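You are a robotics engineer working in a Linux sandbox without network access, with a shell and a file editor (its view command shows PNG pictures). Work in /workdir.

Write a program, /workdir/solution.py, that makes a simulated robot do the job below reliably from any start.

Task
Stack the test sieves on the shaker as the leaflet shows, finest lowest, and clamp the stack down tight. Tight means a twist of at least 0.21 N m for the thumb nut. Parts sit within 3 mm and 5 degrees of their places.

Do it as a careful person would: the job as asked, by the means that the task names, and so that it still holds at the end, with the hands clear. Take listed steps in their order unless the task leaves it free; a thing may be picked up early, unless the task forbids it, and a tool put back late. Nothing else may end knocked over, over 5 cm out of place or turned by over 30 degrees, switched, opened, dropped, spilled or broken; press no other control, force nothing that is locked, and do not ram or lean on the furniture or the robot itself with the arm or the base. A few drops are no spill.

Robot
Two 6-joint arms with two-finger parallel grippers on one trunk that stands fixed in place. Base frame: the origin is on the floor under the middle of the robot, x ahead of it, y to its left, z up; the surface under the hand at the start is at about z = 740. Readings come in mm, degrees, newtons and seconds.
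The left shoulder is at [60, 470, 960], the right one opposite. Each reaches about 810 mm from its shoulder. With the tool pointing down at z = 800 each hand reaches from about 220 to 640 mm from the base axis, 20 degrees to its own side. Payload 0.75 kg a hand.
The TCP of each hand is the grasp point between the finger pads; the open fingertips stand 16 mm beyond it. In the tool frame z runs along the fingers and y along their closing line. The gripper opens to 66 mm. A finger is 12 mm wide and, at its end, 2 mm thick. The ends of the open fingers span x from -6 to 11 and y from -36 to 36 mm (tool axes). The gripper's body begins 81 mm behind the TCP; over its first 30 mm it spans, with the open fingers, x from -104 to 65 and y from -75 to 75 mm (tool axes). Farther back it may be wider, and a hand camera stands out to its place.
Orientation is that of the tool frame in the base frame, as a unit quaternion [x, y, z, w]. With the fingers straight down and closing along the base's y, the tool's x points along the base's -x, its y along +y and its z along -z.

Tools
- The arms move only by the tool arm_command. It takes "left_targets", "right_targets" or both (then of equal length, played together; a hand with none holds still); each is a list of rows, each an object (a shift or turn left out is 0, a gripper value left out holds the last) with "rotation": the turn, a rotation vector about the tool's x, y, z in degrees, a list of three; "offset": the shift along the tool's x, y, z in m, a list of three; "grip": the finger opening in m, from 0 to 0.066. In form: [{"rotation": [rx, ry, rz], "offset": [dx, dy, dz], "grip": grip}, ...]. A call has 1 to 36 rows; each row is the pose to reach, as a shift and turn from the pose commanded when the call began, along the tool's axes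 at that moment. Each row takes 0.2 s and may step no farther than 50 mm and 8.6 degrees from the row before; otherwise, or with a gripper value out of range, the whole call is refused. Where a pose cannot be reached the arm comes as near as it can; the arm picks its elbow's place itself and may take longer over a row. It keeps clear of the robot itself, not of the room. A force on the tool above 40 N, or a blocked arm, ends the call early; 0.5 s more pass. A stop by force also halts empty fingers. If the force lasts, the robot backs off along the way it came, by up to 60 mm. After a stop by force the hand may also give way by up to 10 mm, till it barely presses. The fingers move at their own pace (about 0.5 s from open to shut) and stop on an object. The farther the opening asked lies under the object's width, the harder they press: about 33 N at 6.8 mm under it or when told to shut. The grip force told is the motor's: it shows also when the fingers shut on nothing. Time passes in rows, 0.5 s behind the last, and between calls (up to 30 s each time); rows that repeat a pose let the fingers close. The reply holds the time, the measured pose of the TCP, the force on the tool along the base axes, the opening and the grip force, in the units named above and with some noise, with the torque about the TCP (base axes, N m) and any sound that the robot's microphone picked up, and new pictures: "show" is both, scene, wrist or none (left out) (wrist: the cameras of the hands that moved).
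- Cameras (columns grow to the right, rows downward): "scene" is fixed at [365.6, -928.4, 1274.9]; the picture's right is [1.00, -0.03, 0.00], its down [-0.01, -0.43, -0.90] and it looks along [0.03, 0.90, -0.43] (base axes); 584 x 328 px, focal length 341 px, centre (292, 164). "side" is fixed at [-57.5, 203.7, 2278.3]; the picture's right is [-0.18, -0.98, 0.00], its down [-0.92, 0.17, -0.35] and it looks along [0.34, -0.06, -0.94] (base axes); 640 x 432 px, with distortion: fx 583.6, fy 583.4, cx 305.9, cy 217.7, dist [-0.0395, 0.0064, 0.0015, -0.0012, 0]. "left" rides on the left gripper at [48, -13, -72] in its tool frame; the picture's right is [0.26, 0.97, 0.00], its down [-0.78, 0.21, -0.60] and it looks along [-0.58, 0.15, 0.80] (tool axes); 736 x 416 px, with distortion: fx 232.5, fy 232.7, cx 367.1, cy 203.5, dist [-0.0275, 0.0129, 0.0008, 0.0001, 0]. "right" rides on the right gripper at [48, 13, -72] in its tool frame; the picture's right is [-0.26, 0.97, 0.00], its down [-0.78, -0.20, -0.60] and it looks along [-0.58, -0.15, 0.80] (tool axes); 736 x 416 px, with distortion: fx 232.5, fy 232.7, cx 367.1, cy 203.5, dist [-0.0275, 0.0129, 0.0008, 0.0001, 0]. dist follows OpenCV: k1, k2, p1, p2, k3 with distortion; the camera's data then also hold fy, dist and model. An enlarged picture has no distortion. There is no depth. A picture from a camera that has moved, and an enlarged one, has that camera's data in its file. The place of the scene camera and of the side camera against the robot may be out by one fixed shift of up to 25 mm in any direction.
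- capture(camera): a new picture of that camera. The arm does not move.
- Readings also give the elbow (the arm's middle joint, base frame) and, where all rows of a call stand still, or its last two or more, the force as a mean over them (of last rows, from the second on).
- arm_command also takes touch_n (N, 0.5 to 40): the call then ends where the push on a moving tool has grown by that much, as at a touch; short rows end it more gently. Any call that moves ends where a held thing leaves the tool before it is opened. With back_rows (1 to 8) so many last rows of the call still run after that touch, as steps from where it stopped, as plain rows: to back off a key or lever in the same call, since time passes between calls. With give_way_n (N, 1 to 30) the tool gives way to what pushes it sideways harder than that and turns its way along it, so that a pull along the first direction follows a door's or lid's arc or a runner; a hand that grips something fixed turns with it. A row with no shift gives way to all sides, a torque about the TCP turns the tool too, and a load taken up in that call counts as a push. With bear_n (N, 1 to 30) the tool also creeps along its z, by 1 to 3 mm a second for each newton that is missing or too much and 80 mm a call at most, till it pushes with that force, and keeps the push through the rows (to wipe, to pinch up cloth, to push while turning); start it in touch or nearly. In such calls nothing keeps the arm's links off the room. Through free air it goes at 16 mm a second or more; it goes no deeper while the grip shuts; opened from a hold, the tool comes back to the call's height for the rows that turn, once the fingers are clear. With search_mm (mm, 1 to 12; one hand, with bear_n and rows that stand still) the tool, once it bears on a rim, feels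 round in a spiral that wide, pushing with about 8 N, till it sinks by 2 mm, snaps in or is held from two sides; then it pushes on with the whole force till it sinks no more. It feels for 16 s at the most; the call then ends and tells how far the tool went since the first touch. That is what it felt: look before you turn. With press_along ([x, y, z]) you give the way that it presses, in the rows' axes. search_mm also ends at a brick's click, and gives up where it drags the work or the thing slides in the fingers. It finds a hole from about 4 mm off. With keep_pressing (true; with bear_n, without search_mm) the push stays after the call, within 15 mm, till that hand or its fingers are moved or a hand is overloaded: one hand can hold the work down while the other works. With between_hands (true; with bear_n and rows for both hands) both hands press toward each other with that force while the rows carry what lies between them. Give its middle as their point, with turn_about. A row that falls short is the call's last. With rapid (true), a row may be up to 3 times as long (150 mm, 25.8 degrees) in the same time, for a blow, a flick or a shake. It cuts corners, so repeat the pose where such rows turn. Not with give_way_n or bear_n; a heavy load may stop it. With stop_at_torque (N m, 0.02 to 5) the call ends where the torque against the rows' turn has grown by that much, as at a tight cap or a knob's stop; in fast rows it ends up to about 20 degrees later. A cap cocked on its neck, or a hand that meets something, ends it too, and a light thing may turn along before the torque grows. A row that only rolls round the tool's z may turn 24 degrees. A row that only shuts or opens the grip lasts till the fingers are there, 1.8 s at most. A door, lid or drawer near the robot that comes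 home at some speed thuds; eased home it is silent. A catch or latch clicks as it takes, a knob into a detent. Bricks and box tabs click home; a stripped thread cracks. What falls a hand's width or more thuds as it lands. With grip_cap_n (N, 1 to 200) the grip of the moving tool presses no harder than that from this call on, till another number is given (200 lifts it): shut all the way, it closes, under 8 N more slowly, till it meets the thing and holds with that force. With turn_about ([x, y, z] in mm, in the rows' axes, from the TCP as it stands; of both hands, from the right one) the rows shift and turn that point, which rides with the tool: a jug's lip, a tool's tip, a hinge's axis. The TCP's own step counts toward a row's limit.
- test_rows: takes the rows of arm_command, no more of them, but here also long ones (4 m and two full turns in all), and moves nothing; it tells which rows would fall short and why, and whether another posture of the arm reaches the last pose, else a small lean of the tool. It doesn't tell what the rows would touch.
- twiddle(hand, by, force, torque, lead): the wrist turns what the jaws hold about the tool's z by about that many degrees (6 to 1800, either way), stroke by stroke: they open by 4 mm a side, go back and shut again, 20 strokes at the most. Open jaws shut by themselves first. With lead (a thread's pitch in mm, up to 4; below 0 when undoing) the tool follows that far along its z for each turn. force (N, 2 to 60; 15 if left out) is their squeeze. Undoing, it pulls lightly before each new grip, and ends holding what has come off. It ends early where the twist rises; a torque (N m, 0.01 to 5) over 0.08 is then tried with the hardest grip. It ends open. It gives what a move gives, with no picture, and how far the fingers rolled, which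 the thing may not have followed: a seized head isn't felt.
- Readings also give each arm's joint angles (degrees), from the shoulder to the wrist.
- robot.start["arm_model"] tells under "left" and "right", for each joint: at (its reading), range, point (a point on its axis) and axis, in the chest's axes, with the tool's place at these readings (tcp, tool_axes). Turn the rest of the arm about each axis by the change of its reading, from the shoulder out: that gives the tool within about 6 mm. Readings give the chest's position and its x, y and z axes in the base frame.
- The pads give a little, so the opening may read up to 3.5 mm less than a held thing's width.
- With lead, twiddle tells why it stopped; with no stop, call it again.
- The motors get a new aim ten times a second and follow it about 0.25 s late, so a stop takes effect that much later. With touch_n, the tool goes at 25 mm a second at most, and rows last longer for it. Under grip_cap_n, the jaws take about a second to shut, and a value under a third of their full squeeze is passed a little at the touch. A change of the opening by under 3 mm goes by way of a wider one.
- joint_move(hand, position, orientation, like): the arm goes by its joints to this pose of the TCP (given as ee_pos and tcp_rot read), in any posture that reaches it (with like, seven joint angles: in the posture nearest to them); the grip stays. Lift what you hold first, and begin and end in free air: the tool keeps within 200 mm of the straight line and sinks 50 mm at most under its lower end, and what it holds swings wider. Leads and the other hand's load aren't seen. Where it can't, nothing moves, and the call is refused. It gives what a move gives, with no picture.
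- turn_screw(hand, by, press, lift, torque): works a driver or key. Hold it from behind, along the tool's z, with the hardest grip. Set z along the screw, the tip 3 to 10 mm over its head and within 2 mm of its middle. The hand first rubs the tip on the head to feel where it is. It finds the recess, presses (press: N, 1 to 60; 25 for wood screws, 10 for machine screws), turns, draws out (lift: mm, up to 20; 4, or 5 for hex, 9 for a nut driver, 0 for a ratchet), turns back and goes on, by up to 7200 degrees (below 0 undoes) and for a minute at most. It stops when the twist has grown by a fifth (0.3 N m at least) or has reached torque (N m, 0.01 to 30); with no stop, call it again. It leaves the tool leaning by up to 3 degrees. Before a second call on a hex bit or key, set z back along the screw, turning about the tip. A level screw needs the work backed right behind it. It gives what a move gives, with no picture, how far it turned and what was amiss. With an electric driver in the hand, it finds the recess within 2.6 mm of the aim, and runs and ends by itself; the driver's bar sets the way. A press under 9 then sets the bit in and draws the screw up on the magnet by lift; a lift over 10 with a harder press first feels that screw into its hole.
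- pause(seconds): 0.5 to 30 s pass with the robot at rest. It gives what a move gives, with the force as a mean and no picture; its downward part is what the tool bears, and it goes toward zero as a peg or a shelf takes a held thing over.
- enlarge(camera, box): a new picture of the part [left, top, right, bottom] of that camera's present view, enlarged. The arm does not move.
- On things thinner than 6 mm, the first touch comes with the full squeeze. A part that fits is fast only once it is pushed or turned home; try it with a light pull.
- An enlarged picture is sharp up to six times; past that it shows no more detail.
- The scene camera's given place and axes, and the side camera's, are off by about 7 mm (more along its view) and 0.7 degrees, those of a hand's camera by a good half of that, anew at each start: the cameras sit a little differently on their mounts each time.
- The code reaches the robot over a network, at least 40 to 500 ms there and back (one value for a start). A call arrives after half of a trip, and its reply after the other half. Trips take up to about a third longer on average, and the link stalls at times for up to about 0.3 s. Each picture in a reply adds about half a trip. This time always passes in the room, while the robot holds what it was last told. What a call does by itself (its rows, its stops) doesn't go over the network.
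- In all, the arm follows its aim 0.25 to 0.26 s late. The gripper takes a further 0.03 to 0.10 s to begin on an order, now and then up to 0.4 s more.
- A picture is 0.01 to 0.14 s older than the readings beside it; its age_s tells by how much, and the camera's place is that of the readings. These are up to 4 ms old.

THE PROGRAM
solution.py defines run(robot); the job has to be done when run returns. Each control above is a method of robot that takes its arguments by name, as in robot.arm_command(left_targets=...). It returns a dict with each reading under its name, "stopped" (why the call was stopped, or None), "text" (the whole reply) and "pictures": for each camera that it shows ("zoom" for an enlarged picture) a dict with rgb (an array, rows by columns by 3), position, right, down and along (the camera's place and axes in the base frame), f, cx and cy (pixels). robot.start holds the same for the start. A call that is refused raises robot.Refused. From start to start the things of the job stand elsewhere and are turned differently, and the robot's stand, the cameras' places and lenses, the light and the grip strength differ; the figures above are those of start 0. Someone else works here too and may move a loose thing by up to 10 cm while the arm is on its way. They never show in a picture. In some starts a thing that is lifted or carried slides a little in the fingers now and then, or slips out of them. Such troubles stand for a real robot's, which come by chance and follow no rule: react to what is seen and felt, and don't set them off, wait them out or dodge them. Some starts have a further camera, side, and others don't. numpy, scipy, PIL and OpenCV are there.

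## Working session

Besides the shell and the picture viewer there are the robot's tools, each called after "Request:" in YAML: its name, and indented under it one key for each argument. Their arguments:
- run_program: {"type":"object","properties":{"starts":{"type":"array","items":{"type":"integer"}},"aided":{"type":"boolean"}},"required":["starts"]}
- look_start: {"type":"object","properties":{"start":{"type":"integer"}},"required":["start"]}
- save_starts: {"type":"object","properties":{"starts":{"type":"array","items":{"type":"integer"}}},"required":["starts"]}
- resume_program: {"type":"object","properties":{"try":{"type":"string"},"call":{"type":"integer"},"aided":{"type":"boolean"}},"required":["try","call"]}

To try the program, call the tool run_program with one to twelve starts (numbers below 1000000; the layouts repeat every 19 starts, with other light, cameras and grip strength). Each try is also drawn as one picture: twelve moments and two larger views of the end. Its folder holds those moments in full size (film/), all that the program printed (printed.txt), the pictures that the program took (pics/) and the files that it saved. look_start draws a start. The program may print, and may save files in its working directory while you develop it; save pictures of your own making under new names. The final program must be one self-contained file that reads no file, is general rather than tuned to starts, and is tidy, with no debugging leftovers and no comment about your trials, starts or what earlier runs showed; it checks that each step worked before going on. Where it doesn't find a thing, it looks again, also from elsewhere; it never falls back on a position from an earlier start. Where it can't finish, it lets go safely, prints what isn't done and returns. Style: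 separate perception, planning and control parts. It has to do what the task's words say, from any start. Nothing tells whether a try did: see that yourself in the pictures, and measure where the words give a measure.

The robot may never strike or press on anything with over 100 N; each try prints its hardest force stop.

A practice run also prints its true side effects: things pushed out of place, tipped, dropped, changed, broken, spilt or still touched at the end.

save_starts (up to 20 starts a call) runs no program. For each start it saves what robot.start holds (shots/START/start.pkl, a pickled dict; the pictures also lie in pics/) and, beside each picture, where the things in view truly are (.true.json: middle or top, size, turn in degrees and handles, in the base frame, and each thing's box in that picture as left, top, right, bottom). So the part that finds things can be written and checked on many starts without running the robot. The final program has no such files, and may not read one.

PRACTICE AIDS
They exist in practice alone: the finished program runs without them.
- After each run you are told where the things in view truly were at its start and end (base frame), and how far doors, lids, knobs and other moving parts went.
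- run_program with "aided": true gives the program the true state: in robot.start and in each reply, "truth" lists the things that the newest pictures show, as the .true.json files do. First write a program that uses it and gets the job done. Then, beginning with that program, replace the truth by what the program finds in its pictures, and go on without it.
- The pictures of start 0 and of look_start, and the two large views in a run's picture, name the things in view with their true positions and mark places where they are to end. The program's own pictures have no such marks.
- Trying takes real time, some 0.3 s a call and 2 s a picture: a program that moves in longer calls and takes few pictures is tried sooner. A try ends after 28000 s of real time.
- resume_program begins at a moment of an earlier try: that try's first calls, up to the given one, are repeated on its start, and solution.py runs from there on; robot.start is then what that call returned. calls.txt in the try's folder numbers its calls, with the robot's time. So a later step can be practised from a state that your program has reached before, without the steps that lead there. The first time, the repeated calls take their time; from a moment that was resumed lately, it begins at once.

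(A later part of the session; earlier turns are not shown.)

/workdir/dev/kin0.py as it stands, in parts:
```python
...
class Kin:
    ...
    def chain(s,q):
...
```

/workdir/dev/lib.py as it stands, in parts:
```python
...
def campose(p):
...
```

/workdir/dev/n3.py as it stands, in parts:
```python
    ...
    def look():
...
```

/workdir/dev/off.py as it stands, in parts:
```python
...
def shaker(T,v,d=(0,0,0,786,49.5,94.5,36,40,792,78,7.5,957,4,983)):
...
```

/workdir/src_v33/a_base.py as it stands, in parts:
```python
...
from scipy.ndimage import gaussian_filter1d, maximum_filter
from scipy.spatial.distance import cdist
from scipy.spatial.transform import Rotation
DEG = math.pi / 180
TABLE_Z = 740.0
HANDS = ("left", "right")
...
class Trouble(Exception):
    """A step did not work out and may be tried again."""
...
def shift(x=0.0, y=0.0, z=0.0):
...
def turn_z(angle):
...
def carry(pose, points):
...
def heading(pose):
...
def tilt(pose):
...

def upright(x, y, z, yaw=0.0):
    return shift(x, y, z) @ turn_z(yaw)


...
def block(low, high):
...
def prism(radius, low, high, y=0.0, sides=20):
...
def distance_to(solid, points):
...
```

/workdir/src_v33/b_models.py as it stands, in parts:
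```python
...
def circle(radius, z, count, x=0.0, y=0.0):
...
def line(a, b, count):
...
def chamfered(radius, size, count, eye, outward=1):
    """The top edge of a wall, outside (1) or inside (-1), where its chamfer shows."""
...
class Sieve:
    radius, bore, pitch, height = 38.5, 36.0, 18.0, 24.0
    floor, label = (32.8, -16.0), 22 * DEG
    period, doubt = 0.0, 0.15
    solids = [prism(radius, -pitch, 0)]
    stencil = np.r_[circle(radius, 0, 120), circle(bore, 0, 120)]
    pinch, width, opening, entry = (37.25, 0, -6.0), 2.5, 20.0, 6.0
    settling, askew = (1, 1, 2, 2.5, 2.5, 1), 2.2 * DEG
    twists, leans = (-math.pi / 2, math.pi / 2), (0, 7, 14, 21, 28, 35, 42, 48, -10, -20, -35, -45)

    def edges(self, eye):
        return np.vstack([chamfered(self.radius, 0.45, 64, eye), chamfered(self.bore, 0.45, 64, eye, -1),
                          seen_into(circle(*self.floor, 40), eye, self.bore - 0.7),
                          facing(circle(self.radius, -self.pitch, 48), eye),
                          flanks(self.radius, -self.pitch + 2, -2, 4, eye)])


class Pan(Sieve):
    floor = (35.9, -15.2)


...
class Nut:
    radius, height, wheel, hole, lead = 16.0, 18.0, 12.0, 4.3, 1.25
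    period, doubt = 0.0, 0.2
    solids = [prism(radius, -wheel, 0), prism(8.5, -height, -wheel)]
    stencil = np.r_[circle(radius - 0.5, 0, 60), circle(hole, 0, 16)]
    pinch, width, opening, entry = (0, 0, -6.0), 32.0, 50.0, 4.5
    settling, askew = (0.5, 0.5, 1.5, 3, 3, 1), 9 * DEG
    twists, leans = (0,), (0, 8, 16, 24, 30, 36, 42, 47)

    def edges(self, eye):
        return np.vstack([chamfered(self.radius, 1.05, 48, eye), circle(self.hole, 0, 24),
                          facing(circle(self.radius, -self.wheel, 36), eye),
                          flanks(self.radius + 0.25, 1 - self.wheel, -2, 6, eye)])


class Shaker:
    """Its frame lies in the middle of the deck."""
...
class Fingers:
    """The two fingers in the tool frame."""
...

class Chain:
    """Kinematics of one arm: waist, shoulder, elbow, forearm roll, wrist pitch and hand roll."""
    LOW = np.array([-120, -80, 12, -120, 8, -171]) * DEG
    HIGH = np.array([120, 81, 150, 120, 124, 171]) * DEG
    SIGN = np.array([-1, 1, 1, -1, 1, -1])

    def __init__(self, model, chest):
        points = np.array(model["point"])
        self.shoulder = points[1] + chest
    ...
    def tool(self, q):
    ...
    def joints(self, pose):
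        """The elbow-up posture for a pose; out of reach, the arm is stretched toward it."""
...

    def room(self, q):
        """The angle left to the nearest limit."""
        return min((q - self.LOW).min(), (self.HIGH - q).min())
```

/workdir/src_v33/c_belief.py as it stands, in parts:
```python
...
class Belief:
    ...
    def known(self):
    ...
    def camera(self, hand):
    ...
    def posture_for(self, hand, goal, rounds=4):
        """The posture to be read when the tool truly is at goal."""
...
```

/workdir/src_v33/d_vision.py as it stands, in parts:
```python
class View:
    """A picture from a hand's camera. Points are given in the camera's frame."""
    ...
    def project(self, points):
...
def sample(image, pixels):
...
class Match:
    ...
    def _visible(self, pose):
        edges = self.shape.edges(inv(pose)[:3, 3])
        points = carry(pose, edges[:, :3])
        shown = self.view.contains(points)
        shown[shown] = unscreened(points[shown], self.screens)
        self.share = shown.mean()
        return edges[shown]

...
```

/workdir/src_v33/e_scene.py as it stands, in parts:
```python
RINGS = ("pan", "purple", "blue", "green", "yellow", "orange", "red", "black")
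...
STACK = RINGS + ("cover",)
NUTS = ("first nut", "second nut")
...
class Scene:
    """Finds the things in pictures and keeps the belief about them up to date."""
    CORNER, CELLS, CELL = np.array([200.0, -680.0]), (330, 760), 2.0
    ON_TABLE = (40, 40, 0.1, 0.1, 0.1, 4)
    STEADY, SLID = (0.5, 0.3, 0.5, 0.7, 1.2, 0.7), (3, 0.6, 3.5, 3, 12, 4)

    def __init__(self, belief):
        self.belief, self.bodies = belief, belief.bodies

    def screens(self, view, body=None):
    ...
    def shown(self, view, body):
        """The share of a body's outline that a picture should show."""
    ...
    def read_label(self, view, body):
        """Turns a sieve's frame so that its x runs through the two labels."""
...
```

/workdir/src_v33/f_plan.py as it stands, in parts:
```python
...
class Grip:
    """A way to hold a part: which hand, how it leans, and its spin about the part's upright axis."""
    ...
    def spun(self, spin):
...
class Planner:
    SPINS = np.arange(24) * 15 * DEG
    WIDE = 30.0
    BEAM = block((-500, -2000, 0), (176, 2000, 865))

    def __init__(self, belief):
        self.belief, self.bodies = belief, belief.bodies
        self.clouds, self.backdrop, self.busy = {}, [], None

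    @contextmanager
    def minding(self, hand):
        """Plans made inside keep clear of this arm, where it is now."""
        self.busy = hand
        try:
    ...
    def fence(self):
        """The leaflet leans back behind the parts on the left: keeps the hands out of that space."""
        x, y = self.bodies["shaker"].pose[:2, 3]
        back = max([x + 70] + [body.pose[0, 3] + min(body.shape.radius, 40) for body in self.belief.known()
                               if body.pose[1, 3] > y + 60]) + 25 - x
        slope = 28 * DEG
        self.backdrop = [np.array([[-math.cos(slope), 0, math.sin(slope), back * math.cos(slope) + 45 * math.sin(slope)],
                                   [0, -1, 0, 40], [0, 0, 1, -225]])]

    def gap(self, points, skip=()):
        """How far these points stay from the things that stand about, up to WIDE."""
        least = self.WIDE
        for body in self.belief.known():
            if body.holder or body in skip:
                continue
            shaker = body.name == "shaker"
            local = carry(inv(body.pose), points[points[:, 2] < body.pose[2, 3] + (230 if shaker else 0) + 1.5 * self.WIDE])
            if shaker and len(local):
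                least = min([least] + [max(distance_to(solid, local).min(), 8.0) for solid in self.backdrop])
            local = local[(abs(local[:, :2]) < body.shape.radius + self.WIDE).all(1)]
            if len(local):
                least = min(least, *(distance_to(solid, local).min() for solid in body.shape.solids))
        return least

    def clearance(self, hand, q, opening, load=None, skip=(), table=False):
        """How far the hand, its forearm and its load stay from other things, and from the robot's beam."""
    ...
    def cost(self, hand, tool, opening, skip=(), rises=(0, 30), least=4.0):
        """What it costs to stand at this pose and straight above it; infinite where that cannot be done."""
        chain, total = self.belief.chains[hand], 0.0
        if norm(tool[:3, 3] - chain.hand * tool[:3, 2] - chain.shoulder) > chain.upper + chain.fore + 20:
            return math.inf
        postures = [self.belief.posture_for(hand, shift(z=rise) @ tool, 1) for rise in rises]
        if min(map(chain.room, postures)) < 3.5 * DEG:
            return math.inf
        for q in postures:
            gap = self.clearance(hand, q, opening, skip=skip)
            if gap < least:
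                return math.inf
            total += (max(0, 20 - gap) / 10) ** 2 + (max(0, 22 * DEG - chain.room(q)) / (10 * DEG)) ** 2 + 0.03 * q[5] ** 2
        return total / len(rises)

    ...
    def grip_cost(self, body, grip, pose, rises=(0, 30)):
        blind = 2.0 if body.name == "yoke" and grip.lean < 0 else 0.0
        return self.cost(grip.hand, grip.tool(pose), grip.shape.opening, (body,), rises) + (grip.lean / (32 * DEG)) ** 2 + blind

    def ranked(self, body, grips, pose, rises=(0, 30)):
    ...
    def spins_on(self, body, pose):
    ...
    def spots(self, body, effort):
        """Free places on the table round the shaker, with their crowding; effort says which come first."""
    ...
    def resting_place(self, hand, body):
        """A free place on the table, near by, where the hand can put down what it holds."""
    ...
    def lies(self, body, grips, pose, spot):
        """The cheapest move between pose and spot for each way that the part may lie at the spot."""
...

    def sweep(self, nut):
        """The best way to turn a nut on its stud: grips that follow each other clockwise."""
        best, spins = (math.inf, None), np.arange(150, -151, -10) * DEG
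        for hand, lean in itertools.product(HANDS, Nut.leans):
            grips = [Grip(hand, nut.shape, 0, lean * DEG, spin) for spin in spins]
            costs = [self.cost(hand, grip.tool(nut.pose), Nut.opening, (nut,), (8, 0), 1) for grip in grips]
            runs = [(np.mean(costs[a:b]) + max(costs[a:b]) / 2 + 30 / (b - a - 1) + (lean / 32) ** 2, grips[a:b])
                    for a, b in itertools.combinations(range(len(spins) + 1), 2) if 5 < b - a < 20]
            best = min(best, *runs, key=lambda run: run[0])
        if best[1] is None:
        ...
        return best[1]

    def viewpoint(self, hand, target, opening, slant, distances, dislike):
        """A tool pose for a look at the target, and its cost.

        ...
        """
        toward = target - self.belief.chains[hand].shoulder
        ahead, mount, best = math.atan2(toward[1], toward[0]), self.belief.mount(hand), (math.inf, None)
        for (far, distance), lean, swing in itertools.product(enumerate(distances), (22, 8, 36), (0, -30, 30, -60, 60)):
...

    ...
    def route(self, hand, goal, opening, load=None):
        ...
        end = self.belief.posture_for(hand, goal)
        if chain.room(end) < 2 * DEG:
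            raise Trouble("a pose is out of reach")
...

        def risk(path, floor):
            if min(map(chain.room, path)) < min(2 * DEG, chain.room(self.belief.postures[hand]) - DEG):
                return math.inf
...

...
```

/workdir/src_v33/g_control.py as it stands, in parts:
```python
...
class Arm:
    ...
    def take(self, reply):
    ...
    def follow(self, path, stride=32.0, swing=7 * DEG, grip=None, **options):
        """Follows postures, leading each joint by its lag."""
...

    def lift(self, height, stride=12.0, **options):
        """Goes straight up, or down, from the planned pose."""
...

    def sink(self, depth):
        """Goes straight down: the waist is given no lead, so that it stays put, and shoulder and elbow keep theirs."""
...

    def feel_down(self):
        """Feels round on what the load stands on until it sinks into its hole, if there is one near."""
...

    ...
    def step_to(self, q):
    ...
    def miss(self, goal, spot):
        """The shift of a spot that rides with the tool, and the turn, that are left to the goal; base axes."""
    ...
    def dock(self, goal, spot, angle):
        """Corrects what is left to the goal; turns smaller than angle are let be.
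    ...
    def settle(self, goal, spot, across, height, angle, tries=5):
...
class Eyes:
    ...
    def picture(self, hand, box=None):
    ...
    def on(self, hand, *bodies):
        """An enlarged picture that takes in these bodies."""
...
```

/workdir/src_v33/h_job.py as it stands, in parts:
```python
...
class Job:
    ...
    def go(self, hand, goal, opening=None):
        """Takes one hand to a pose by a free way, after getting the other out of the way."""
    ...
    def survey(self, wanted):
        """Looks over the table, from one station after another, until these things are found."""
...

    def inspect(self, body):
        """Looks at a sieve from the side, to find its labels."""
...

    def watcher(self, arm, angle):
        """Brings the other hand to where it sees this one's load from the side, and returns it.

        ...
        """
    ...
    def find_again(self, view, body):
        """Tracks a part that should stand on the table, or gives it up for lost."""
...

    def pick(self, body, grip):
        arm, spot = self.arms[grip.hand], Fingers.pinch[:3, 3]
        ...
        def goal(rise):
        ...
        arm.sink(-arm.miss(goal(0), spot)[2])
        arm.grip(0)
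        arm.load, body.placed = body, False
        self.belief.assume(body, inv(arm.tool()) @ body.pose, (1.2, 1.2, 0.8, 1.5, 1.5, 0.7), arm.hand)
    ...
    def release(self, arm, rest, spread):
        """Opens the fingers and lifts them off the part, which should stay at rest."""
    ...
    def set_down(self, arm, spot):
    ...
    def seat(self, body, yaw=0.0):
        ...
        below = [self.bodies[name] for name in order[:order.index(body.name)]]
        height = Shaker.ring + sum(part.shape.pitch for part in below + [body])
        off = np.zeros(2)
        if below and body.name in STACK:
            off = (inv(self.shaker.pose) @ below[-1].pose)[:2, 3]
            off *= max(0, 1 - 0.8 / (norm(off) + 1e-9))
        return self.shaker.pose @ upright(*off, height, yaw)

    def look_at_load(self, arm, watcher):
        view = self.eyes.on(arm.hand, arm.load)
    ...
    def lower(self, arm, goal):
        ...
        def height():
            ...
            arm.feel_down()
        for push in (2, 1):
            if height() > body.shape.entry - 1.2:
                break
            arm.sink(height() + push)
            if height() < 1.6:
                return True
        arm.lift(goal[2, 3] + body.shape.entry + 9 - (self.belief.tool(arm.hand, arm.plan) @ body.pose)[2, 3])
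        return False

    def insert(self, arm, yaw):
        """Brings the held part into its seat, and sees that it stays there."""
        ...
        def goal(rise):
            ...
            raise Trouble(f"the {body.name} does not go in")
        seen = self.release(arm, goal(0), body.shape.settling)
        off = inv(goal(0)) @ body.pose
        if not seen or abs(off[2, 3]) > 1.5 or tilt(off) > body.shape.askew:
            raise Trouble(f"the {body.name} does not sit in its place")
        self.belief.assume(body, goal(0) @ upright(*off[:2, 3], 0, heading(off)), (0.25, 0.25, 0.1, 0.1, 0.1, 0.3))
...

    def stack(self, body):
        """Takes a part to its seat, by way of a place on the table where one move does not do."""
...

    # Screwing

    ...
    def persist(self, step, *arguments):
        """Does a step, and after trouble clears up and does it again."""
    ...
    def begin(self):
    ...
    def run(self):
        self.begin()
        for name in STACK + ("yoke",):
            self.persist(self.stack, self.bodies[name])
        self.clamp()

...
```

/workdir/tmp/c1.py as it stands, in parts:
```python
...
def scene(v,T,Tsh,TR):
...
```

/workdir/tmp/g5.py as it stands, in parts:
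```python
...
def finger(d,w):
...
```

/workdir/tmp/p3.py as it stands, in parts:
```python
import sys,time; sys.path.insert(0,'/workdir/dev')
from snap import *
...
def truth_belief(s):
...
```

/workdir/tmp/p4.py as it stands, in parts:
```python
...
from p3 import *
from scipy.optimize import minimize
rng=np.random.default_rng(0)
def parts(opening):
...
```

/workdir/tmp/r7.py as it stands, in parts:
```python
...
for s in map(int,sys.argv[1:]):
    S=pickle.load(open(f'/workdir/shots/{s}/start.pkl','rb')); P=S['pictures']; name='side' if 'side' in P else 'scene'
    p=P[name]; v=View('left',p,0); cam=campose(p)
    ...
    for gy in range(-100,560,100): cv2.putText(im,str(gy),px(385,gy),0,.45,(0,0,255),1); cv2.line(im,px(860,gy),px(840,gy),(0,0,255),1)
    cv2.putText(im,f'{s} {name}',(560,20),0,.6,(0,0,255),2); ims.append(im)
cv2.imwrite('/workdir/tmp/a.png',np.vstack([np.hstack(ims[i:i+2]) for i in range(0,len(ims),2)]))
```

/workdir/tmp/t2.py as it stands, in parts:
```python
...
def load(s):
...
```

```bash
cd /workdir && cat > tmp/e1.py <<'E'
import sys; sys.path.insert(0,'/workdir/dev'); from ed import *
M,V,S,P,C,J='b_models.py','d_vision.py','e_scene.py','f_plan.py','g_control.py','h_job.py'
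# models
sub(M,'''    settling, askew = (1, 1, 2, 2.5, 2.5, 1), 2.2 * DEG\n''','''    settling = 1, 1, 2, 2.5, 2.5, 1\n''')
sub(M,'''    settling, askew = (0.5, 0.5, 1.5, 3, 3, 1), 9 * DEG\n''','''    settling = 0.5, 0.5, 1.5, 3, 3, 1\n''')
sub(M,"floor, label = (32.8, -16.0), 22 * DEG","floor, chamfer, label = (32.8, -16.0), 0.45, 22 * DEG")
sub(M,"chamfered(self.radius, 0.45, 64, eye), chamfered(self.bore, 0.45, 64, eye, -1),","chamfered(self.radius, self.chamfer, 64, eye), chamfered(self.bore, self.chamfer, 64, eye, -1),")
sub(M,"    floor = (35.9, -15.2)\n","    floor, chamfer = (36.0, -14.5), 0.3\n")
sub(M,'''class Chain:''','''class Hook:
    """One of the open fingers, dipped into a ring to draw it along. Its frame lies at that finger.

    It sets in aside from the part's middle and rise above its top; the part trails it by slack.
    """
    aside, rise, slack, radius = 22.0, 0.0, 32.0, 0.0
    pinch, opening = (34.0, 0, -0.5), 66.0
    twists, leans = Sieve.twists, range(-50, 51, 4)


class Lasso(Hook):
    """The pan, held by its very rim and lowered over a nut, which its skirt draws along."""
    aside, rise, slack, radius = 11.0, 19.0, 17.0, Pan.radius
    pinch, opening = (37.25, 0, -2.5), Pan.opening


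class Chain:''')
sub(V,"self.share = shown.mean()","self.share = shown.sum() / max(len(shown), 1)")
# planner
sub(P,'''    BEAM = block((-500, -2000, 0), (176, 2000, 865))
''','''    BEAM = block((-500, -2000, 0), (176, 2000, 865))
    STACKED = [prism(Sieve.radius, 0, 155), block((-12, -95, 172), (12, 95, 204))]
''')
sub(P,"self.clouds, self.backdrop, self.busy = {}, [], None","self.clouds, self.backdrop, self.reserved, self.busy = {}, [], [], None")
sub(P,"least = min(least, *(distance_to(solid, local).min() for solid in body.shape.solids))",
"""solids = body.shape.solids + (self.reserved if shaker else [])
                least = min(least, *(distance_to(solid, local).min() for solid in solids))""")
sub(P,"if min(map(chain.room, postures)) < 3.5 * DEG:","if min(map(chain.room, postures)) < 2.5 * DEG:")
sub(P,"if chain.room(end) < 2 * DEG:","if chain.room(end) < 1.5 * DEG:")
sub(P,"< min(2 * DEG, chain.room(self.belief.postures[hand]) - DEG):","< min(1.5 * DEG, chain.room(self.belief.postures[hand]) - DEG):")
sub(P,'''    def sweep(self, nut):''','''    def ease(self, body, pose, skip, enough=0.0):
        """The cost of the best grip on a part that lies at pose, or of the first that is good enough."""
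        best = math.inf
        for grip in self.grips(body.shape, self.spins_on(body, pose)):
            best = min(best, self.cost(grip.hand, grip.tool(pose), grip.shape.opening, skip))
            if best < enough:
                break
        return best

    def handy(self, body, pose):
        """Whether a part that lies at pose can be gripped well even when the stack is built."""
        self.reserved = self.STACKED
        cost = self.ease(body, pose, [other for other in self.belief.known() if other.name != "shaker"], self.AWKWARD)
        self.reserved = []
        return cost < self.AWKWARD

    def removal(self, body):
        """A move that takes a part to a handy place on the table, if it can be gripped well where it is."""
        picks = [(cost, grip) for cost, grip in self.ranked(body, self.grips(body.shape, self.spins_on(body, body.pose)), body.pose)
                 if self.cost(grip.hand, grip.tool(body.pose), grip.shape.opening, (body,)) < self.AWKWARD][:8]
        if not picks:
            return None
        shoulder = self.belief.chains[picks[0][1].hand].shoulder[:2]
        moves = []
        for spot, crowding in itertools.islice(self.spots(body, lambda place: max(480, norm(place - shoulder))), 8):
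            if self.handy(body, spot):
                moves += [(move.cost + crowding, move) for move in self.lies(body, picks, body.pose, spot).values()]
        if not moves:
            raise Trouble(f"no free place for the {body.name}")
        return min(moves, key=lambda pair: pair[0])[1]

    def drag(self, body, hook):
        """How to draw a part to where it can be gripped: the hook's grip, its pose when set in, and its way."""
        centre, skip = body.pose[:3, 3], (body, self.bodies["pan"]) if hook.radius else (body,)

        def swept(radius, start, end):
            ring = circle(radius, TABLE_Z + 12, 36)[:, :3]
            return self.gap(np.vstack([ring + point * (1, 1, 0) for point in np.linspace(start, end, 6)]), skip)

        def effort(grip, point):
            return self.cost(grip.hand, grip.tool(shift(*point)), hook.opening, skip, (0, 20))

        starts = []
        for angle in np.arange(12) * 30 * DEG:
            point = centre + (hook.aside * math.cos(angle), hook.aside * math.sin(angle), hook.rise)
            if swept(hook.radius, point, point) > 4:
                starts += [(effort(grip, point), grip, point) for grip in self.grips(hook, angle + np.arange(-90, 91, 10) * DEG)]
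        worth = {}
        for cost, grip, point in sorted(starts, key=lambda start: start[0])[:10]:
            best = math.inf, None
            for length, angle in itertools.product((60, 85, 110, 135), self.SPINS) if cost < math.inf else ():
                along = np.array([math.cos(angle), math.sin(angle), 0])
                end = point + (length - hook.slack) * along
                gap = min(swept(hook.radius, point, point + length * along), swept(body.shape.radius, centre, end))
                total = sum(effort(grip, point + share * length * along) for share in (0.35, 0.7, 1)) / 3 if gap > 3 else math.inf
                total += length / 100 + (max(0, 12 - gap) / 8) ** 2
                if total < best[0]:
                    cell = tuple(np.rint(end[:2] / 10))
                    if cell not in worth:
                        worth[cell] = self.ease(body, upright(*end[:2], centre[2]), skip)
                    best = min(best, (total + worth[cell], length * along), key=lambda pair: pair[0])
            if best[0] < math.inf:
                return grip, shift(*point), best[1]
        raise Trouble(f"the {body.name} lies out of reach")

    def sweep(self, nut):''')
sub(P,"    WIDE = 30.0\n","    WIDE, AWKWARD = 30.0, 4.0\n")
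# control
sub(C,'''    def feel_down(self):''','''    def slide(self, way, stride):
        """Goes straight by this way from the planned pose."""
        pose = self.belief.tool(self.hand, self.plan)
        self.follow([self.belief.posture_for(self.hand, shift(*share * way) @ pose)
                     for share in np.linspace(0, 1, 2 + int(norm(way) / 6))[1:]], stride)

    def feel_down(self):''')
cut(C,"    def lift(self","    def sink(",'''    def lift(self, height):
        self.slide(np.array([0, 0, height]), 12.0)

''')
# job
cut(J,"    def inspect(self","    def watcher(",'''    def inspect(self, body, eyes=()):
        """Takes a close look at a part on the table, from elsewhere than these eyes; returns the picture."""
        options = {hand: self.planner.viewpoint(hand, body.pose[:3, 3], 4, 18 * DEG, (160, 220, 300),
                                                lambda eye: sum(9 for other in eyes if norm(eye - other) < 60))
                   for hand in HANDS}
        hand = min(HANDS, key=lambda hand: options[hand][0])
        if options[hand][1] is not None:
            self.go(hand, options[hand][1], 4)
            view = self.eyes.on(hand, body)
            self.find_again(view, body)
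            return view

    def find_labels(self, body):
        """Looks at a sieve from one or two sides, to find its labels."""
        eyes = []
        while body.name in RINGS[1:] and not body.label_known and len(eyes) < 2:
            view = self.inspect(body, eyes)
            if view is None:
                return
            eyes.append(self.belief.camera(view.hand)[:3, 3])
            self.scene.read_label(view, body)

''')
cut(J,"    def pick(self","        arm.grip(0)\n        arm.load, body.placed",'''    def come_down(self, arm, goal, opening, look):
        """Brings the tool down to goal() from above, looking twice on the way."""
        spot = Fingers.pinch[:3, 3]
        self.go(arm.hand, shift(z=45) @ goal(), opening)
        look()
        arm.dock(shift(z=17) @ goal(), spot, 0)
        look()
        arm.settle(shift(z=17) @ goal(), spot, 1.5, 3, 1.5 * DEG, 3)
        arm.sink(-arm.miss(goal(), spot)[2])

    def pick(self, body, grip):
        arm, spin = self.arms[grip.hand], grip.spin - heading(body.pose)
        self.come_down(arm, lambda: grip.spun(heading(body.pose) + spin).tool(body.pose), body.shape.opening,
                       lambda: self.find_again(self.eyes.on(arm.hand, body), body))
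''')
cut(J,"        height = Shaker.ring + sum(","    def look_at_load",'''        height = Shaker.ring + sum(part.shape.pitch for part in below + [body])
        off = np.zeros(2)
        if below and body.name in STACK:
            off = (inv(self.shaker.pose) @ below[-1].pose)[:2, 3]
            off *= max(0, 1 - 0.4 / (norm(off) + 1e-9))
        return self.shaker.pose @ upright(*off, height, yaw)

''')
sub(J,'''        for push in (2, 1):
            if height() > body.shape.entry - 1.2:
                break
            arm.sink(height() + push)
            if height() < 1.6:
                return True
''','''        for push, enough in ((1, 1.6), (1.5, 2.6)):
            if height() > body.shape.entry - 1.2:
                break
            arm.sink(height() + push)
            if height() < enough:
                return True
''')
sub(J,'''    def insert(self, arm, yaw):''','''    def centre(self, arm):
        """Each ring has some play in the one below: draws the held one to the shaker's axis."""
        for _ in range(3):
            off = (inv(self.shaker.pose) @ self.belief.place(arm.load))[:2, 3]
            if norm(off) < 1.0:
                break
            way = -self.shaker.pose[:3, :2] @ off * min(1, 1.5 / norm(off))
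            arm.step_to(self.belief.posture_for(arm.hand, shift(*way) @ self.belief.tool(arm.hand, arm.plan)))

    def insert(self, arm, yaw):''')
sub(J,'''        seen = self.release(arm, goal(0), body.shape.settling)
        off = inv(goal(0)) @ body.pose
        if not seen or abs(off[2, 3]) > 1.5 or tilt(off) > body.shape.askew:
''','''        if body.name in STACK[1:]:
            self.centre(arm)
        seen = self.release(arm, goal(0), body.shape.settling)
        off = inv(goal(0)) @ body.pose
        if not seen or abs(off[2, 3]) > 1.8 or off[2, 3] + body.shape.radius * math.sin(tilt(off)) > 3.4:
''')
cut(J,"    def stack(self","    # Screwing",'''    def take(self, body, end, endings):
        """Gets a part into a hand with one of the grips that work at the pose end, by way of stopovers if need be.

        Returns the arm, and the part's heading when it is there.
        """
        for _ in range(4):
            self.survey([body])
            self.find_labels(body)
            move = self.planner.move(body, end, endings)
            arm, yaw = self.arms[move.grip.hand], heading(body.pose) + move.turn
            self.pick(body, move.grip)
            if move.spot is None:
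                return arm, yaw
            self.set_down(arm, move.spot @ turn_z(yaw))
        raise Trouble(f"the {body.name} does not get to its place")

    def stack(self, body):
        self.fetch(body)
        seat = self.seat(body, 90 * DEG if body.name == "yoke" else 0)
        grips = self.planner.grips(body.shape, self.planner.spins_on(body, seat))
        arm, yaw = self.take(body, seat, self.planner.ranked(body, grips, seat, (0, body.shape.entry + 16)))
        self.insert(arm, yaw - heading(self.shaker.pose))

    # Fetching from behind the shaker

    def draw(self, body):
        """Draws a part nearer over the table: a ring with one finger, a nut with the pan."""
        self.inspect(body)
        hook, pan = Lasso if body.name in NUTS else Hook, self.bodies["pan"]
        if hook is Lasso and pan.placed:
            raise Trouble(f"the {body.name} lies out of reach")
        grip, start, way = self.planner.drag(body, hook)
        arm, aside = self.arms[grip.hand], start[:3, 3] - body.pose[:3, 3]

        def place():
            return shift(*body.pose[:3, 3] + aside)

        if hook is Lasso:
            _, yaw = self.take(pan, start, [(0.0, grip)])
            self.come_down(arm, lambda: place() @ turn_z(yaw) @ inv(pan.pose), None, lambda: self.look_at_load(arm, None))
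        else:
            self.come_down(arm, lambda: grip.tool(place()), hook.opening, lambda: self.find_again(self.eyes.on(arm.hand, body), body))
        arm.slide(way, 8.0)
        body.pose = shift(*(aside + way * (1 - hook.slack / norm(way)))[:2]) @ body.pose
        arm.slide(-6 * way / norm(way), 8.0)
        arm.lift(35)
        if arm.load:
            self.set_down(arm, self.planner.resting_place(arm.hand, pan))
        body.pose = None

    def fetch(self, body):
        """Sees to it that a part lies where it can be gripped at any stage of the job."""
        for _ in range(5):
            self.survey([body])
            if body.placed or self.planner.handy(body, body.pose):
                return
            move = self.planner.removal(body)
            if move:
                yaw = heading(body.pose) + move.turn
                self.pick(body, move.grip)
                self.set_down(self.arms[move.grip.hand], move.spot @ turn_z(yaw))
            else:
                self.draw(body)
        raise Trouble(f"the {body.name} does not come within reach")

''')
sub(J,'''        self.begin()
''','''        self.begin()
        for name in STACK + NUTS:
            self.persist(self.fetch, self.bodies[name])
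''')
sub(J,"        self.fetch(body)\n        seat","        seat")
E
python tmp/e1.py && cat > tmp/r9.py <<'E'
import sys,time; sys.path.insert(0,'/workdir/tmp')
from p3 import *
for s in map(int,sys.argv[1:]) if len(sys.argv)>1 else range(19):
    B=truth_belief(s); P=Planner(B); P.fence(); t=time.time()
    for n in STACK+NUTS:
        b=B.bodies[n]
        if P.handy(b,b.pose): continue
        print(s,n,b.pose[:2,3],'not handy',flush=True)
        for k in range(3):
            m=P.removal(b)
            if m: print('   removal',m.grip.hand,round(m.grip.lean/DEG),round(m.grip.spin/DEG),'cost %.1f'%m.cost,m.spot[:2,3]); b.pose=m.spot; break
            hook=Lasso if n in NUTS else Hook; t1=time.time()
            g,st,way=P.drag(b,hook); q=B.posture_for(g.hand,g.tool(st))
            print('   drag',g.hand,'tw %.0f lean %.0f spin %.0f'%(g.twist/DEG,g.lean/DEG,g.spin/DEG),st[:3,3]-b.pose[:3,3],way,'gap %.1f room %.1f'%(P.clearance(g.hand,q,hook.opening,skip=(b,B.bodies['pan'])),B.chains[g.hand].room(q)/DEG),'%.1fs'%(time.time()-t1),flush=True)
            if hook is Lasso:
                m=P.move(B.bodies['pan'],st,[(0.,g)]); print('     pan',m.grip.hand,round(m.grip.lean/DEG),round(m.grip.spin/DEG),'cost %.1f'%m.cost,m.spot if m.spot is None else m.spot[:2,3])
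            b.pose=shift(*(st[:3,3]-b.pose[:3,3]+way*(1-hook.slack/norm(way)))[:2])@b.pose; print('     ->',b.pose[:2,3],P.handy(b,b.pose))
            if P.handy(b,b.pose): break
    print(s,'%.1fs'%(time.time()-t),flush=True)
E
time python tmp/r9.py
```

```text
0 first nut [621.  72.] not handy
   drag left tw 90 lean -42 spin 40 [-5.5   9.53 19.  ] [ 28.47 106.25   0.  ] gap 12.3 room 11.0 5.2s
     pan left -42 135 cost 1.7 None
     -> [639.57 171.36] True
0 5.5s
1 0.1s
2 0.1s
3 0.1s
4 0.1s
5 0.2s
6 first nut [602.  30.] not handy
   drag left tw 90 lean -46 spin 40 [ 5.5   9.53 19.  ] [  0. 135.   0.] gap 10.2 room 8.9 2.4s
     pan left -46 30 cost 2.1 None
     -> [607.5  157.53] True
6 2.6s
7 0.2s
8 0.2s
9 0.1s
10 0.1s
11 first nut [644.  54.] not handy
   drag left tw -90 lean 42 spin 60 [-5.5   9.53 19.  ] [ 34.94 130.4    0.  ] gap 8.0 room 8.4 3.5s
     pan left 42 0 cost 1.9 None
     -> [669.04 177.51] True
11 3.7s
12 first nut [594.  59.] not handy
   drag left tw -90 lean 42 spin 50 [11.  0. 19.] [ 34.94 130.4    0.  ] gap 8.0 room 12.8 1.9s
     pan left 42 15 cost 1.9 None
     -> [635.54 172.98] True
12 2.2s
13 0.1s
14 black [678.  84.] not handyTraceback (most recent call last):
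  File "/workdir/tmp/r9.py", line 13, in <module>
    g,st,way=P.drag(b,hook); q=B.posture_for(g.hand,g.tool(st))
             ~~~~~~^^^^^^^^
  File "src", line 1185, in drag
lib.Trouble: the black lies out of reach

real	0m18.987s
user	0m18.899s
sys	0m0.090s
```

```bash
cd /workdir && cat > tmp/r7b.py <<'E'
import sys; sys.path.insert(0,'/workdir/tmp')
from p3 import *
ims=[]
for s in map(int,sys.argv[1:]):
    S=pickle.load(open(f'/workdir/shots/{s}/start.pkl','rb')); P=S['pictures']; name='side' if 'side' in P else 'scene'
    p=P[name]; v=View('left',p,0); cam=campose(p); B=truth_belief(s); x,y=B.bodies['shaker'].pose[:2,3]
    xs=x+np.arange(280,-20,-1.0); ys=y+np.arange(400,-100,-1.0)
    pts=np.dstack([*np.meshgrid(xs,ys,indexing='ij'),np.full((len(xs),len(ys)),740.)])
    im=sample(np.ascontiguousarray(v.rgb[:,:,::-1]),v.project(carry(inv(cam),pts)))
    px=lambda a,b:(int(y+400-b),int(x+280-a))
    for n,b in B.bodies.items():
        if n in STACK+NUTS: cv2.circle(im,px(*b.pose[:2,3]),int(b.shape.radius),(0,255,0),1)
    cv2.rectangle(im,px(x-72,y-107),px(x+72,y+107),(0,255,255),1)
    for gx in (100,150,200): cv2.line(im,px(x+gx,y+400),px(x+gx,y-100),(255,0,0),1)
    cv2.putText(im,f'{s} {name}',(380,20),0,.6,(0,0,255),2); ims.append(im)
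while len(ims)%3: ims.append(ims[0]*0)
cv2.imwrite('/workdir/tmp/a.png',np.vstack([np.hstack(ims[i:i+3]) for i in range(0,len(ims),3)]))
E
python tmp/r7b.py 1 2 3 4 5 7 8 9 10 13 15 16 18
```

```text
(no output)
```

View /workdir/tmp/a.png

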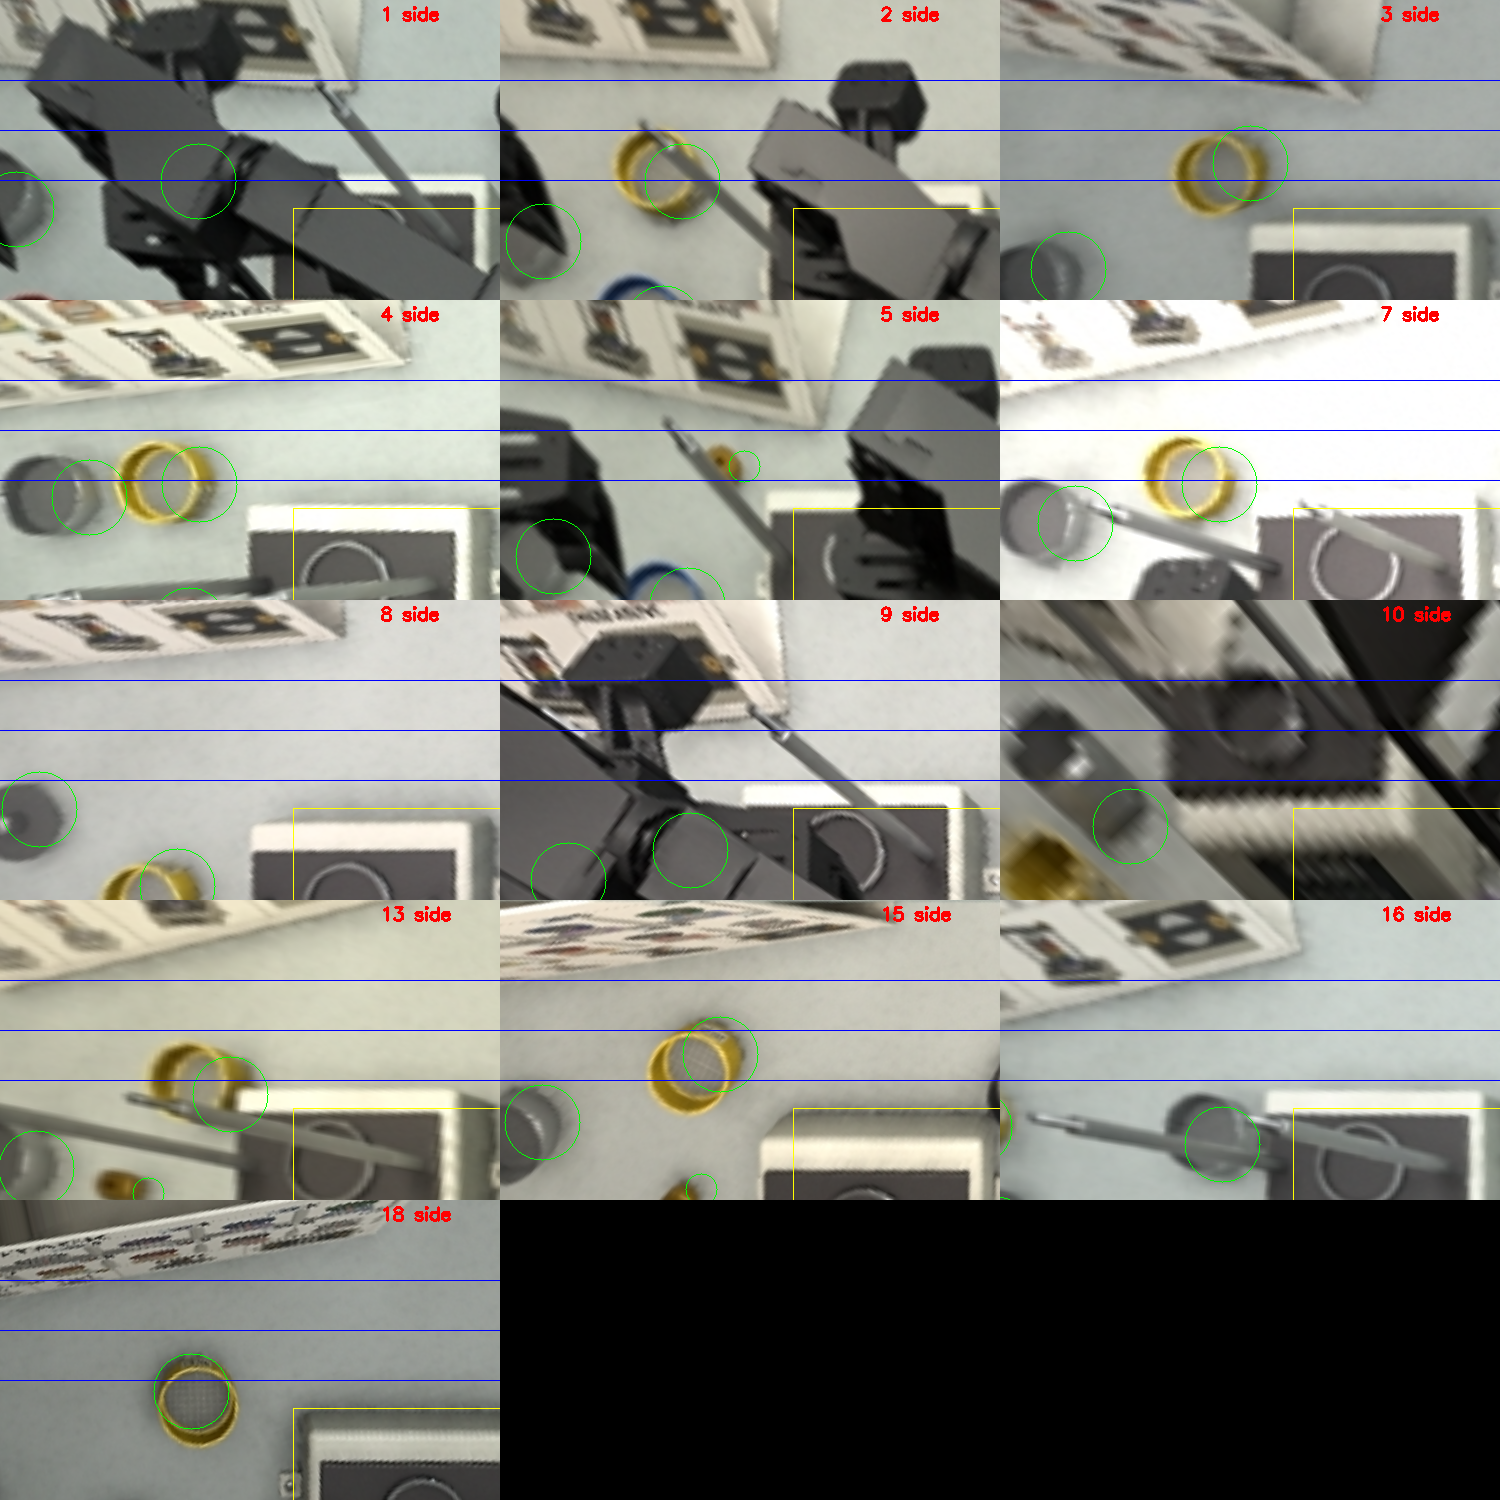

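```bash
cd /workdir && cat > tmp/e2.py <<'E'
import sys; sys.path.insert(0,'/workdir/dev'); from ed import *
M,V,S,P,C,J='b_models.py','d_vision.py','e_scene.py','f_plan.py','g_control.py','h_job.py'
sub(P,"back = max([x + 70] + [","back = max([x + 120] + [")
sub(P,"max(distance_to(solid, local).min(), 8.0)","max(distance_to(solid, local).min(), 14.0)")
sub(P,"itertools.product((60, 85, 110, 135), self.SPINS)","itertools.product((60, 85, 110, 135), np.linspace(90, 270, 25) * DEG)")
sub(P,"total += length / 100 + (max(0, 12 - gap) / 8) ** 2","total += length / 100 + length * along[0] / 80 + (max(0, 10 - gap) / 8) ** 2")
sub(P,"(max(0, 22 * DEG - chain.room(q)) / (10 * DEG)) ** 2","(max(0, 22 * DEG - chain.room(q, 12 * DEG)) / (10 * DEG)) ** 2")
sub(M,'''    def room(self, q):
        """The angle left to the nearest limit."""
        return min((q - self.LOW).min(), (self.HIGH - q).min())''','''    def room(self, q, stretch=0.0):
        """The angle left to the nearest limit, if the shoulder went farther down by stretch."""
        return min((q - self.LOW).min(), (self.HIGH + (0, stretch, 0, 0, 0, 0) - q).min())''')
E
python tmp/e2.py; cat > tmp/r10.py <<'E'
import sys,time; sys.path.insert(0,'/workdir/tmp')
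from p3 import *
for s,n,hook in ((14,'black',Hook),(17,NUTS[1],Lasso)):
    B=truth_belief(s); P=Planner(B); P.fence(); b=B.bodies[n]; R=[]
    for angle in np.arange(12)*30*DEG:
        point=b.pose[:3,3]+(hook.aside*math.cos(angle),hook.aside*math.sin(angle),hook.rise)
        for g in P.grips(hook,angle+np.arange(-90,91,10)*DEG):
            if g.hand!='left': continue
            q=B.chains['left'].joints(g.tool(shift(*point))); r=B.chains['left'].room(q)/DEG
            if r>1.5: R.append((P.clearance('left',q,hook.opening,skip=(b,B.bodies['pan'])),r,angle/DEG,g.twist/DEG,g.lean/DEG,g.spin/DEG))
    R.sort(reverse=True); print(np.array(R[:8]))
E
python tmp/r10.py
```

```text
[[  8.19   3.4   90.    90.   -38.    70.  ]
 [  7.78   1.5  120.   -90.    34.    70.  ]
 [  5.91   3.19 120.    90.   -34.    70.  ]
 [  5.39   2.66 150.   -90.    34.    70.  ]
 [  4.52   5.93 120.    90.   -38.    70.  ]
 [  4.06   3.42 120.   -90.    38.    60.  ]
 [  4.06   2.04  90.   -90.    38.    70.  ]
 [  4.06   4.86 120.   -90.    38.    70.  ]]
[[ 11.31   1.9  120.    90.   -46.    40.  ]
 [  9.25   1.94  90.    90.   -50.    40.  ]
 [  7.62   3.32 120.    90.   -50.    40.  ]
 [  5.97   2.15  90.   -90.    42.    50.  ]
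 [  5.01   3.36  90.    90.   -42.    50.  ]
 [  3.11   5.28  90.    90.   -46.    50.  ]
 [  3.11   3.61  60.    90.   -46.    50.  ]
 [  1.42   1.73  90.   -90.    46.   100.  ]]
```

```bash
cd /workdir && cat > tmp/e3.py <<'E'
import sys; sys.path.insert(0,'/workdir/dev'); from ed import *
A,M,V,S,P,C,J='a_base.py','b_models.py','d_vision.py','e_scene.py','f_plan.py','g_control.py','h_job.py'
sub(A,"from scipy.spatial.distance","from scipy.optimize import minimize\nfrom scipy.spatial.distance")
sub(A,'''def upright(''','''def toward(angle):
    return np.array([math.cos(angle), math.sin(angle), 0])


def upright(''')
sub(M,"twists, leans = Sieve.twists, range(-50, 51, 4)","twists, leans = Sieve.twists, range(-48, 49, 8)")
sub(P,"    WIDE, AWKWARD = 30.0, 4.0\n","    WIDE, ROOMY, SNUG = 30.0, 13.0, 10.0\n")
sub(P,"""        toward = target - self.belief.chains[hand].shoulder
        ahead, mount, best = math.atan2(toward[1], toward[0]),""","""        x, y, _ = target - self.belief.chains[hand].shoulder
        ahead, mount, best = math.atan2(y, x),""")
sub(P,'''        if norm(tool[:3, 3] - chain.hand * tool[:3, 2] - chain.shoulder) > chain.upper + chain.fore + 20:
            return math.inf
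        postures''','''        if chain.too_far(tool):
            return math.inf
        postures''')
sub(M,'''    def room(self, q''','''    def too_far(self, pose):
        return norm(pose[:3, 3] - self.hand * pose[:3, 2] - self.shoulder) > self.upper + self.fore + 20

    def room(self, q''')
cut(P,"    def ease(self","    def sweep(self, nut)",'''    def margin(self, grip, pose, skip):
        """The room for error in a grip on a part at pose: to the things around, or to the joints' limits."""
        chain, tool = self.belief.chains[grip.hand], grip.tool(pose)
        if chain.too_far(tool):
            return -math.inf
        q = self.belief.posture_for(grip.hand, tool, 1)
        room = 3.5 * chain.room(q) / DEG
        return room if room < -10 else min(room, self.clearance(grip.hand, q, grip.shape.opening, skip=skip))

    def ease(self, body, pose, skip, enough):
        """The margin of the best grip on a part that lies at pose, up to enough."""
        best = -math.inf
        for grip in self.grips(body.shape, self.spins_on(body, pose)):
            best = max(best, self.margin(grip, pose, skip))
            if best >= enough:
                return enough
        return best

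    def handy(self, body, pose):
        """Whether a part that lies at pose can be gripped well even when the stack is built."""
        self.reserved = self.STACKED
        margin = self.ease(body, pose, [other for other in self.belief.known() if other.name != "shaker"], self.ROOMY)
        self.reserved = []
        return margin >= self.ROOMY

    def removal(self, body):
        """A move that takes a part to a handy place on the table, if it can be gripped where it is."""
        picks = [(cost, grip) for cost, grip in self.ranked(body, self.grips(body.shape, self.spins_on(body, body.pose)), body.pose)
                 if self.margin(grip, body.pose, (body,)) > self.SNUG][:8]
        if not picks:
            return None
        shoulder, moves = self.belief.chains[picks[0][1].hand].shoulder[:2], []
        for spot, crowding in itertools.islice(self.spots(body, lambda place: max(480, norm(place - shoulder))), 8):
            if self.handy(body, spot):
                moves += [(move.cost + crowding, move) for move in self.lies(body, picks, body.pose, spot).values()]
        if not moves:
            raise Trouble(f"no free place for the {body.name}")
        return min(moves, key=lambda pair: pair[0])[1]

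    def lane(self, radius, start, end, skip):
        """How far a disc that slides over the table stays from other things."""
        ring = circle(radius, TABLE_Z + 12, 36)[:, :3]
        return self.gap(np.vstack([ring + point * (1, 1, 0) for point in np.linspace(start, end, 6)]), skip)

    def hooking(self, body, hook, skip):
        """The grip and the place with most room to set a hook in."""
        def setting(grip, angles):
            side, spin, lean = angles * DEG
            point = body.pose[:3, 3] + hook.aside * toward(side) + (0, 0, hook.rise)
            grip = Grip(grip.hand, hook, grip.twist, np.clip(lean, -52 * DEG, 52 * DEG), side + np.clip(spin, -90 * DEG, 90 * DEG))
            margin = self.margin(grip, shift(*point), skip)
            return min(margin, 3 * self.lane(hook.radius, point, point, skip)) if margin > 0 else margin, grip, point

        seeds = [(grip, np.array([side, grip.spin, grip.lean]) / DEG)
                 for side in self.SPINS[::3] for grip in self.grips(hook, self.SPINS[:13] - 90 * DEG)]
        found = []
        for grip, angles in sorted(seeds, key=lambda seed: -setting(*seed)[0])[:6]:
            simplex = angles + np.r_[np.zeros((1, 3)), np.diag([20, 8, 3])]
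            found.append(setting(grip, minimize(lambda x: -max(setting(grip, x)[0], -99), angles, method="Nelder-Mead",
                                                options={"initial_simplex": simplex, "maxfev": 80}).x))
        margin, grip, point = max(found, key=lambda option: option[0])
        if margin < 4:
            raise Trouble(f"the {body.name} lies out of reach")
        return margin, grip, point

    def drag(self, body, hook):
        """How to draw a part to where it is easier to grip: the hook's grip, the place where it sets in, and its way."""
        centre, skip = body.pose[:3, 3], (body, self.bodies["pan"]) if hook.radius else (body,)
        margin, grip, point = self.hooking(body, hook, skip)
        options = []
        for length, angle in itertools.product((35, 50, 70, 90, 115, 140), np.linspace(90, 270, 25) * DEG):
            way, end = length * toward(angle), point + (length - hook.slack) * toward(angle)
            gap = min(self.lane(hook.radius, point, point + way, skip), self.lane(body.shape.radius, centre, end, skip))
            room = min(margin, 3 * gap, *(self.margin(grip, shift(*point + share * way), skip) for share in (0.3, 0.65, 1)))
            if room > min(margin - 2, 8):
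                options.append((2 * room + min(gap, 10) / 2 - length / 40 - way[0] / 10, way, end))
        best, best_way, enough = -math.inf, None, 25.0
        for score, way, end in sorted(options, key=lambda option: -option[0]):
            if score + enough + 10 > best:
                pose = upright(*end[:2], centre[2])
                score += self.ease(body, pose, skip, enough) + 10 * self.handy(body, pose)
                best, best_way = max((best, best_way), (score, way), key=lambda pair: pair[0])
        if best_way is None:
            raise Trouble(f"no free way to draw the {body.name} nearer")
        return grip, shift(*point), best_way

''')
E
python tmp/e3.py; time python tmp/r9.py
```

```text
0 first nut [621.  72.] not handy
   drag left tw -90 lean 48 spin 30 [ 7.78  7.78 19.  ] [-11.75  89.23   0.  ] gap 14.0 room 4.1 4.7s
     pan left 48 0 cost 2.4 None
     -> [619.25 152.15] FalseTraceback (most recent call last):
  File "/workdir/tmp/r9.py", line 13, in <module>
    g,st,way=P.drag(b,hook); q=B.posture_for(g.hand,g.tool(st))
             ~~~~~~^^^^^^^^
  File "src", line 1213, in drag
lib.Trouble: no free way to draw the first nut nearer

real	0m8.866s
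user	0m9.012s
sys	0m0.036s
```

```bash
cd /workdir && cat > tmp/e4.py <<'E'
import sys; sys.path.insert(0,'/workdir/dev'); from ed import *
A,M,V,S,P,C,J='a_base.py','b_models.py','d_vision.py','e_scene.py','f_plan.py','g_control.py','h_job.py'
sub(P,'''            if shaker and len(local):
                least = min([least] + [max(distance_to(solid, local).min(), 14.0) for solid in self.backdrop])
''','''            if shaker and len(local) and self.backdrop is not None:
                behind = distance_to(self.backdrop, local).min()
                least = min(least, max(behind, 18 + behind / 3))
''')
sub(P,"self.clouds, self.backdrop, self.reserved, self.busy = {}, [], [], None","self.clouds, self.reserved, self.backdrop, self.busy = {}, [], None, None")
sub(P,"self.backdrop = [np.array([[-math.cos(slope), 0, math.sin(slope), back * math.cos(slope) + 45 * math.sin(slope)],\n                                   [0, -1, 0, 40], [0, 0, 1, -225]])]",
"self.backdrop = np.array([[-math.cos(slope), 0, math.sin(slope), back * math.cos(slope) + 45 * math.sin(slope)],\n                                  [0, -1, 0, 0], [0, 0, 1, -225]])")
sub(P,'''"""The leaflet leans back behind the parts on the left: keeps the hands out of that space."""''','''"""The leaflet leans back behind the parts on the left: marks that space as one to stay out of."""''')
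sub(M,"twists, leans = (0,), (0, 8, 16, 24, 30, 36, 42, 47)","twists, leans = (0,), (0, 8, 16, 24, 30, 36, 42, 47, -24, -32, -40)")
sub(P,'blind = 2.0 if body.name == "yoke" and grip.lean < 0 else 0.0','blind = 2.0 if body.name not in RINGS and grip.lean < 0 else 0.0')
sub(P,"itertools.product(HANDS, Nut.leans):","itertools.product(HANDS, [lean for lean in Nut.leans if lean >= 0]):")
E
python tmp/e4.py; time python tmp/r9.py
```

```text
0 first nut [621.  72.] not handy
   drag left tw 90 lean -35 spin 39 [-6.86  8.6  19.  ] [ 0. 90.  0.] gap 20.9 room 8.0 4.5s
     pan left -35 240 cost 1.2 None
     -> [614.14 153.6 ] False
   drag left tw 90 lean -20 spin 48 [-5.83  9.33 19.  ] [ -0. -35.   0.] gap 23.8 room 12.5 4.2s
     pan left -20 255 cost 0.4 None
     -> [608.31 144.92] False
   drag left tw -90 lean 22 spin 53 [ 0.26 11.   19.  ] [ -0. -35.   0.] gap 24.6 room 12.9 4.4s
     pan left 22 30 cost 0.5 None
     -> [608.56 137.92] False
0 14.7s
1 0.1s
2 0.1s
3 0.1s
4 0.1s
5 0.1s
6 first nut [602.  30.] not handy
   drag left tw 90 lean -36 spin 43 [ 7.61  7.94 19.  ] [  0. 140.   0.] gap 17.3 room 5.0 4.4s
     pan left -36 120 cost 1.4 None
     -> [609.61 160.94] True
6 4.7s
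7 0.2s
8 0.1s
9 0.1s
10 0.2s
11 first nut [644.  54.] not handy
   drag left tw -90 lean 38 spin 57 [-9.23  5.98 19.  ] [  0. 115.   0.] gap 14.0 room 6.3 5.9s
     pan left 38 15 cost 1.6 None
     -> [634.77 157.98] True
11 6.1s
12 first nut [594.  59.] not handy
   drag left tw -90 lean 32 spin 45 [11.  0. 19.] [  0. 140.   0.] gap 18.3 room 6.0 4.2s
     pan left 32 30 cost 1.1 None
     -> [605. 182.] True
12 4.7s
13 0.1s
14 black [678.  84.] not handyTraceback (most recent call last):
  File "/workdir/tmp/r9.py", line 13, in <module>
    g,st,way=P.drag(b,hook); q=B.posture_for(g.hand,g.tool(st))
             ~~~~~~^^^^^^^^
  File "src", line 1214, in drag
lib.Trouble: no free way to draw the black nearer

real	0m34.393s
user	0m34.494s
sys	0m0.044s
```

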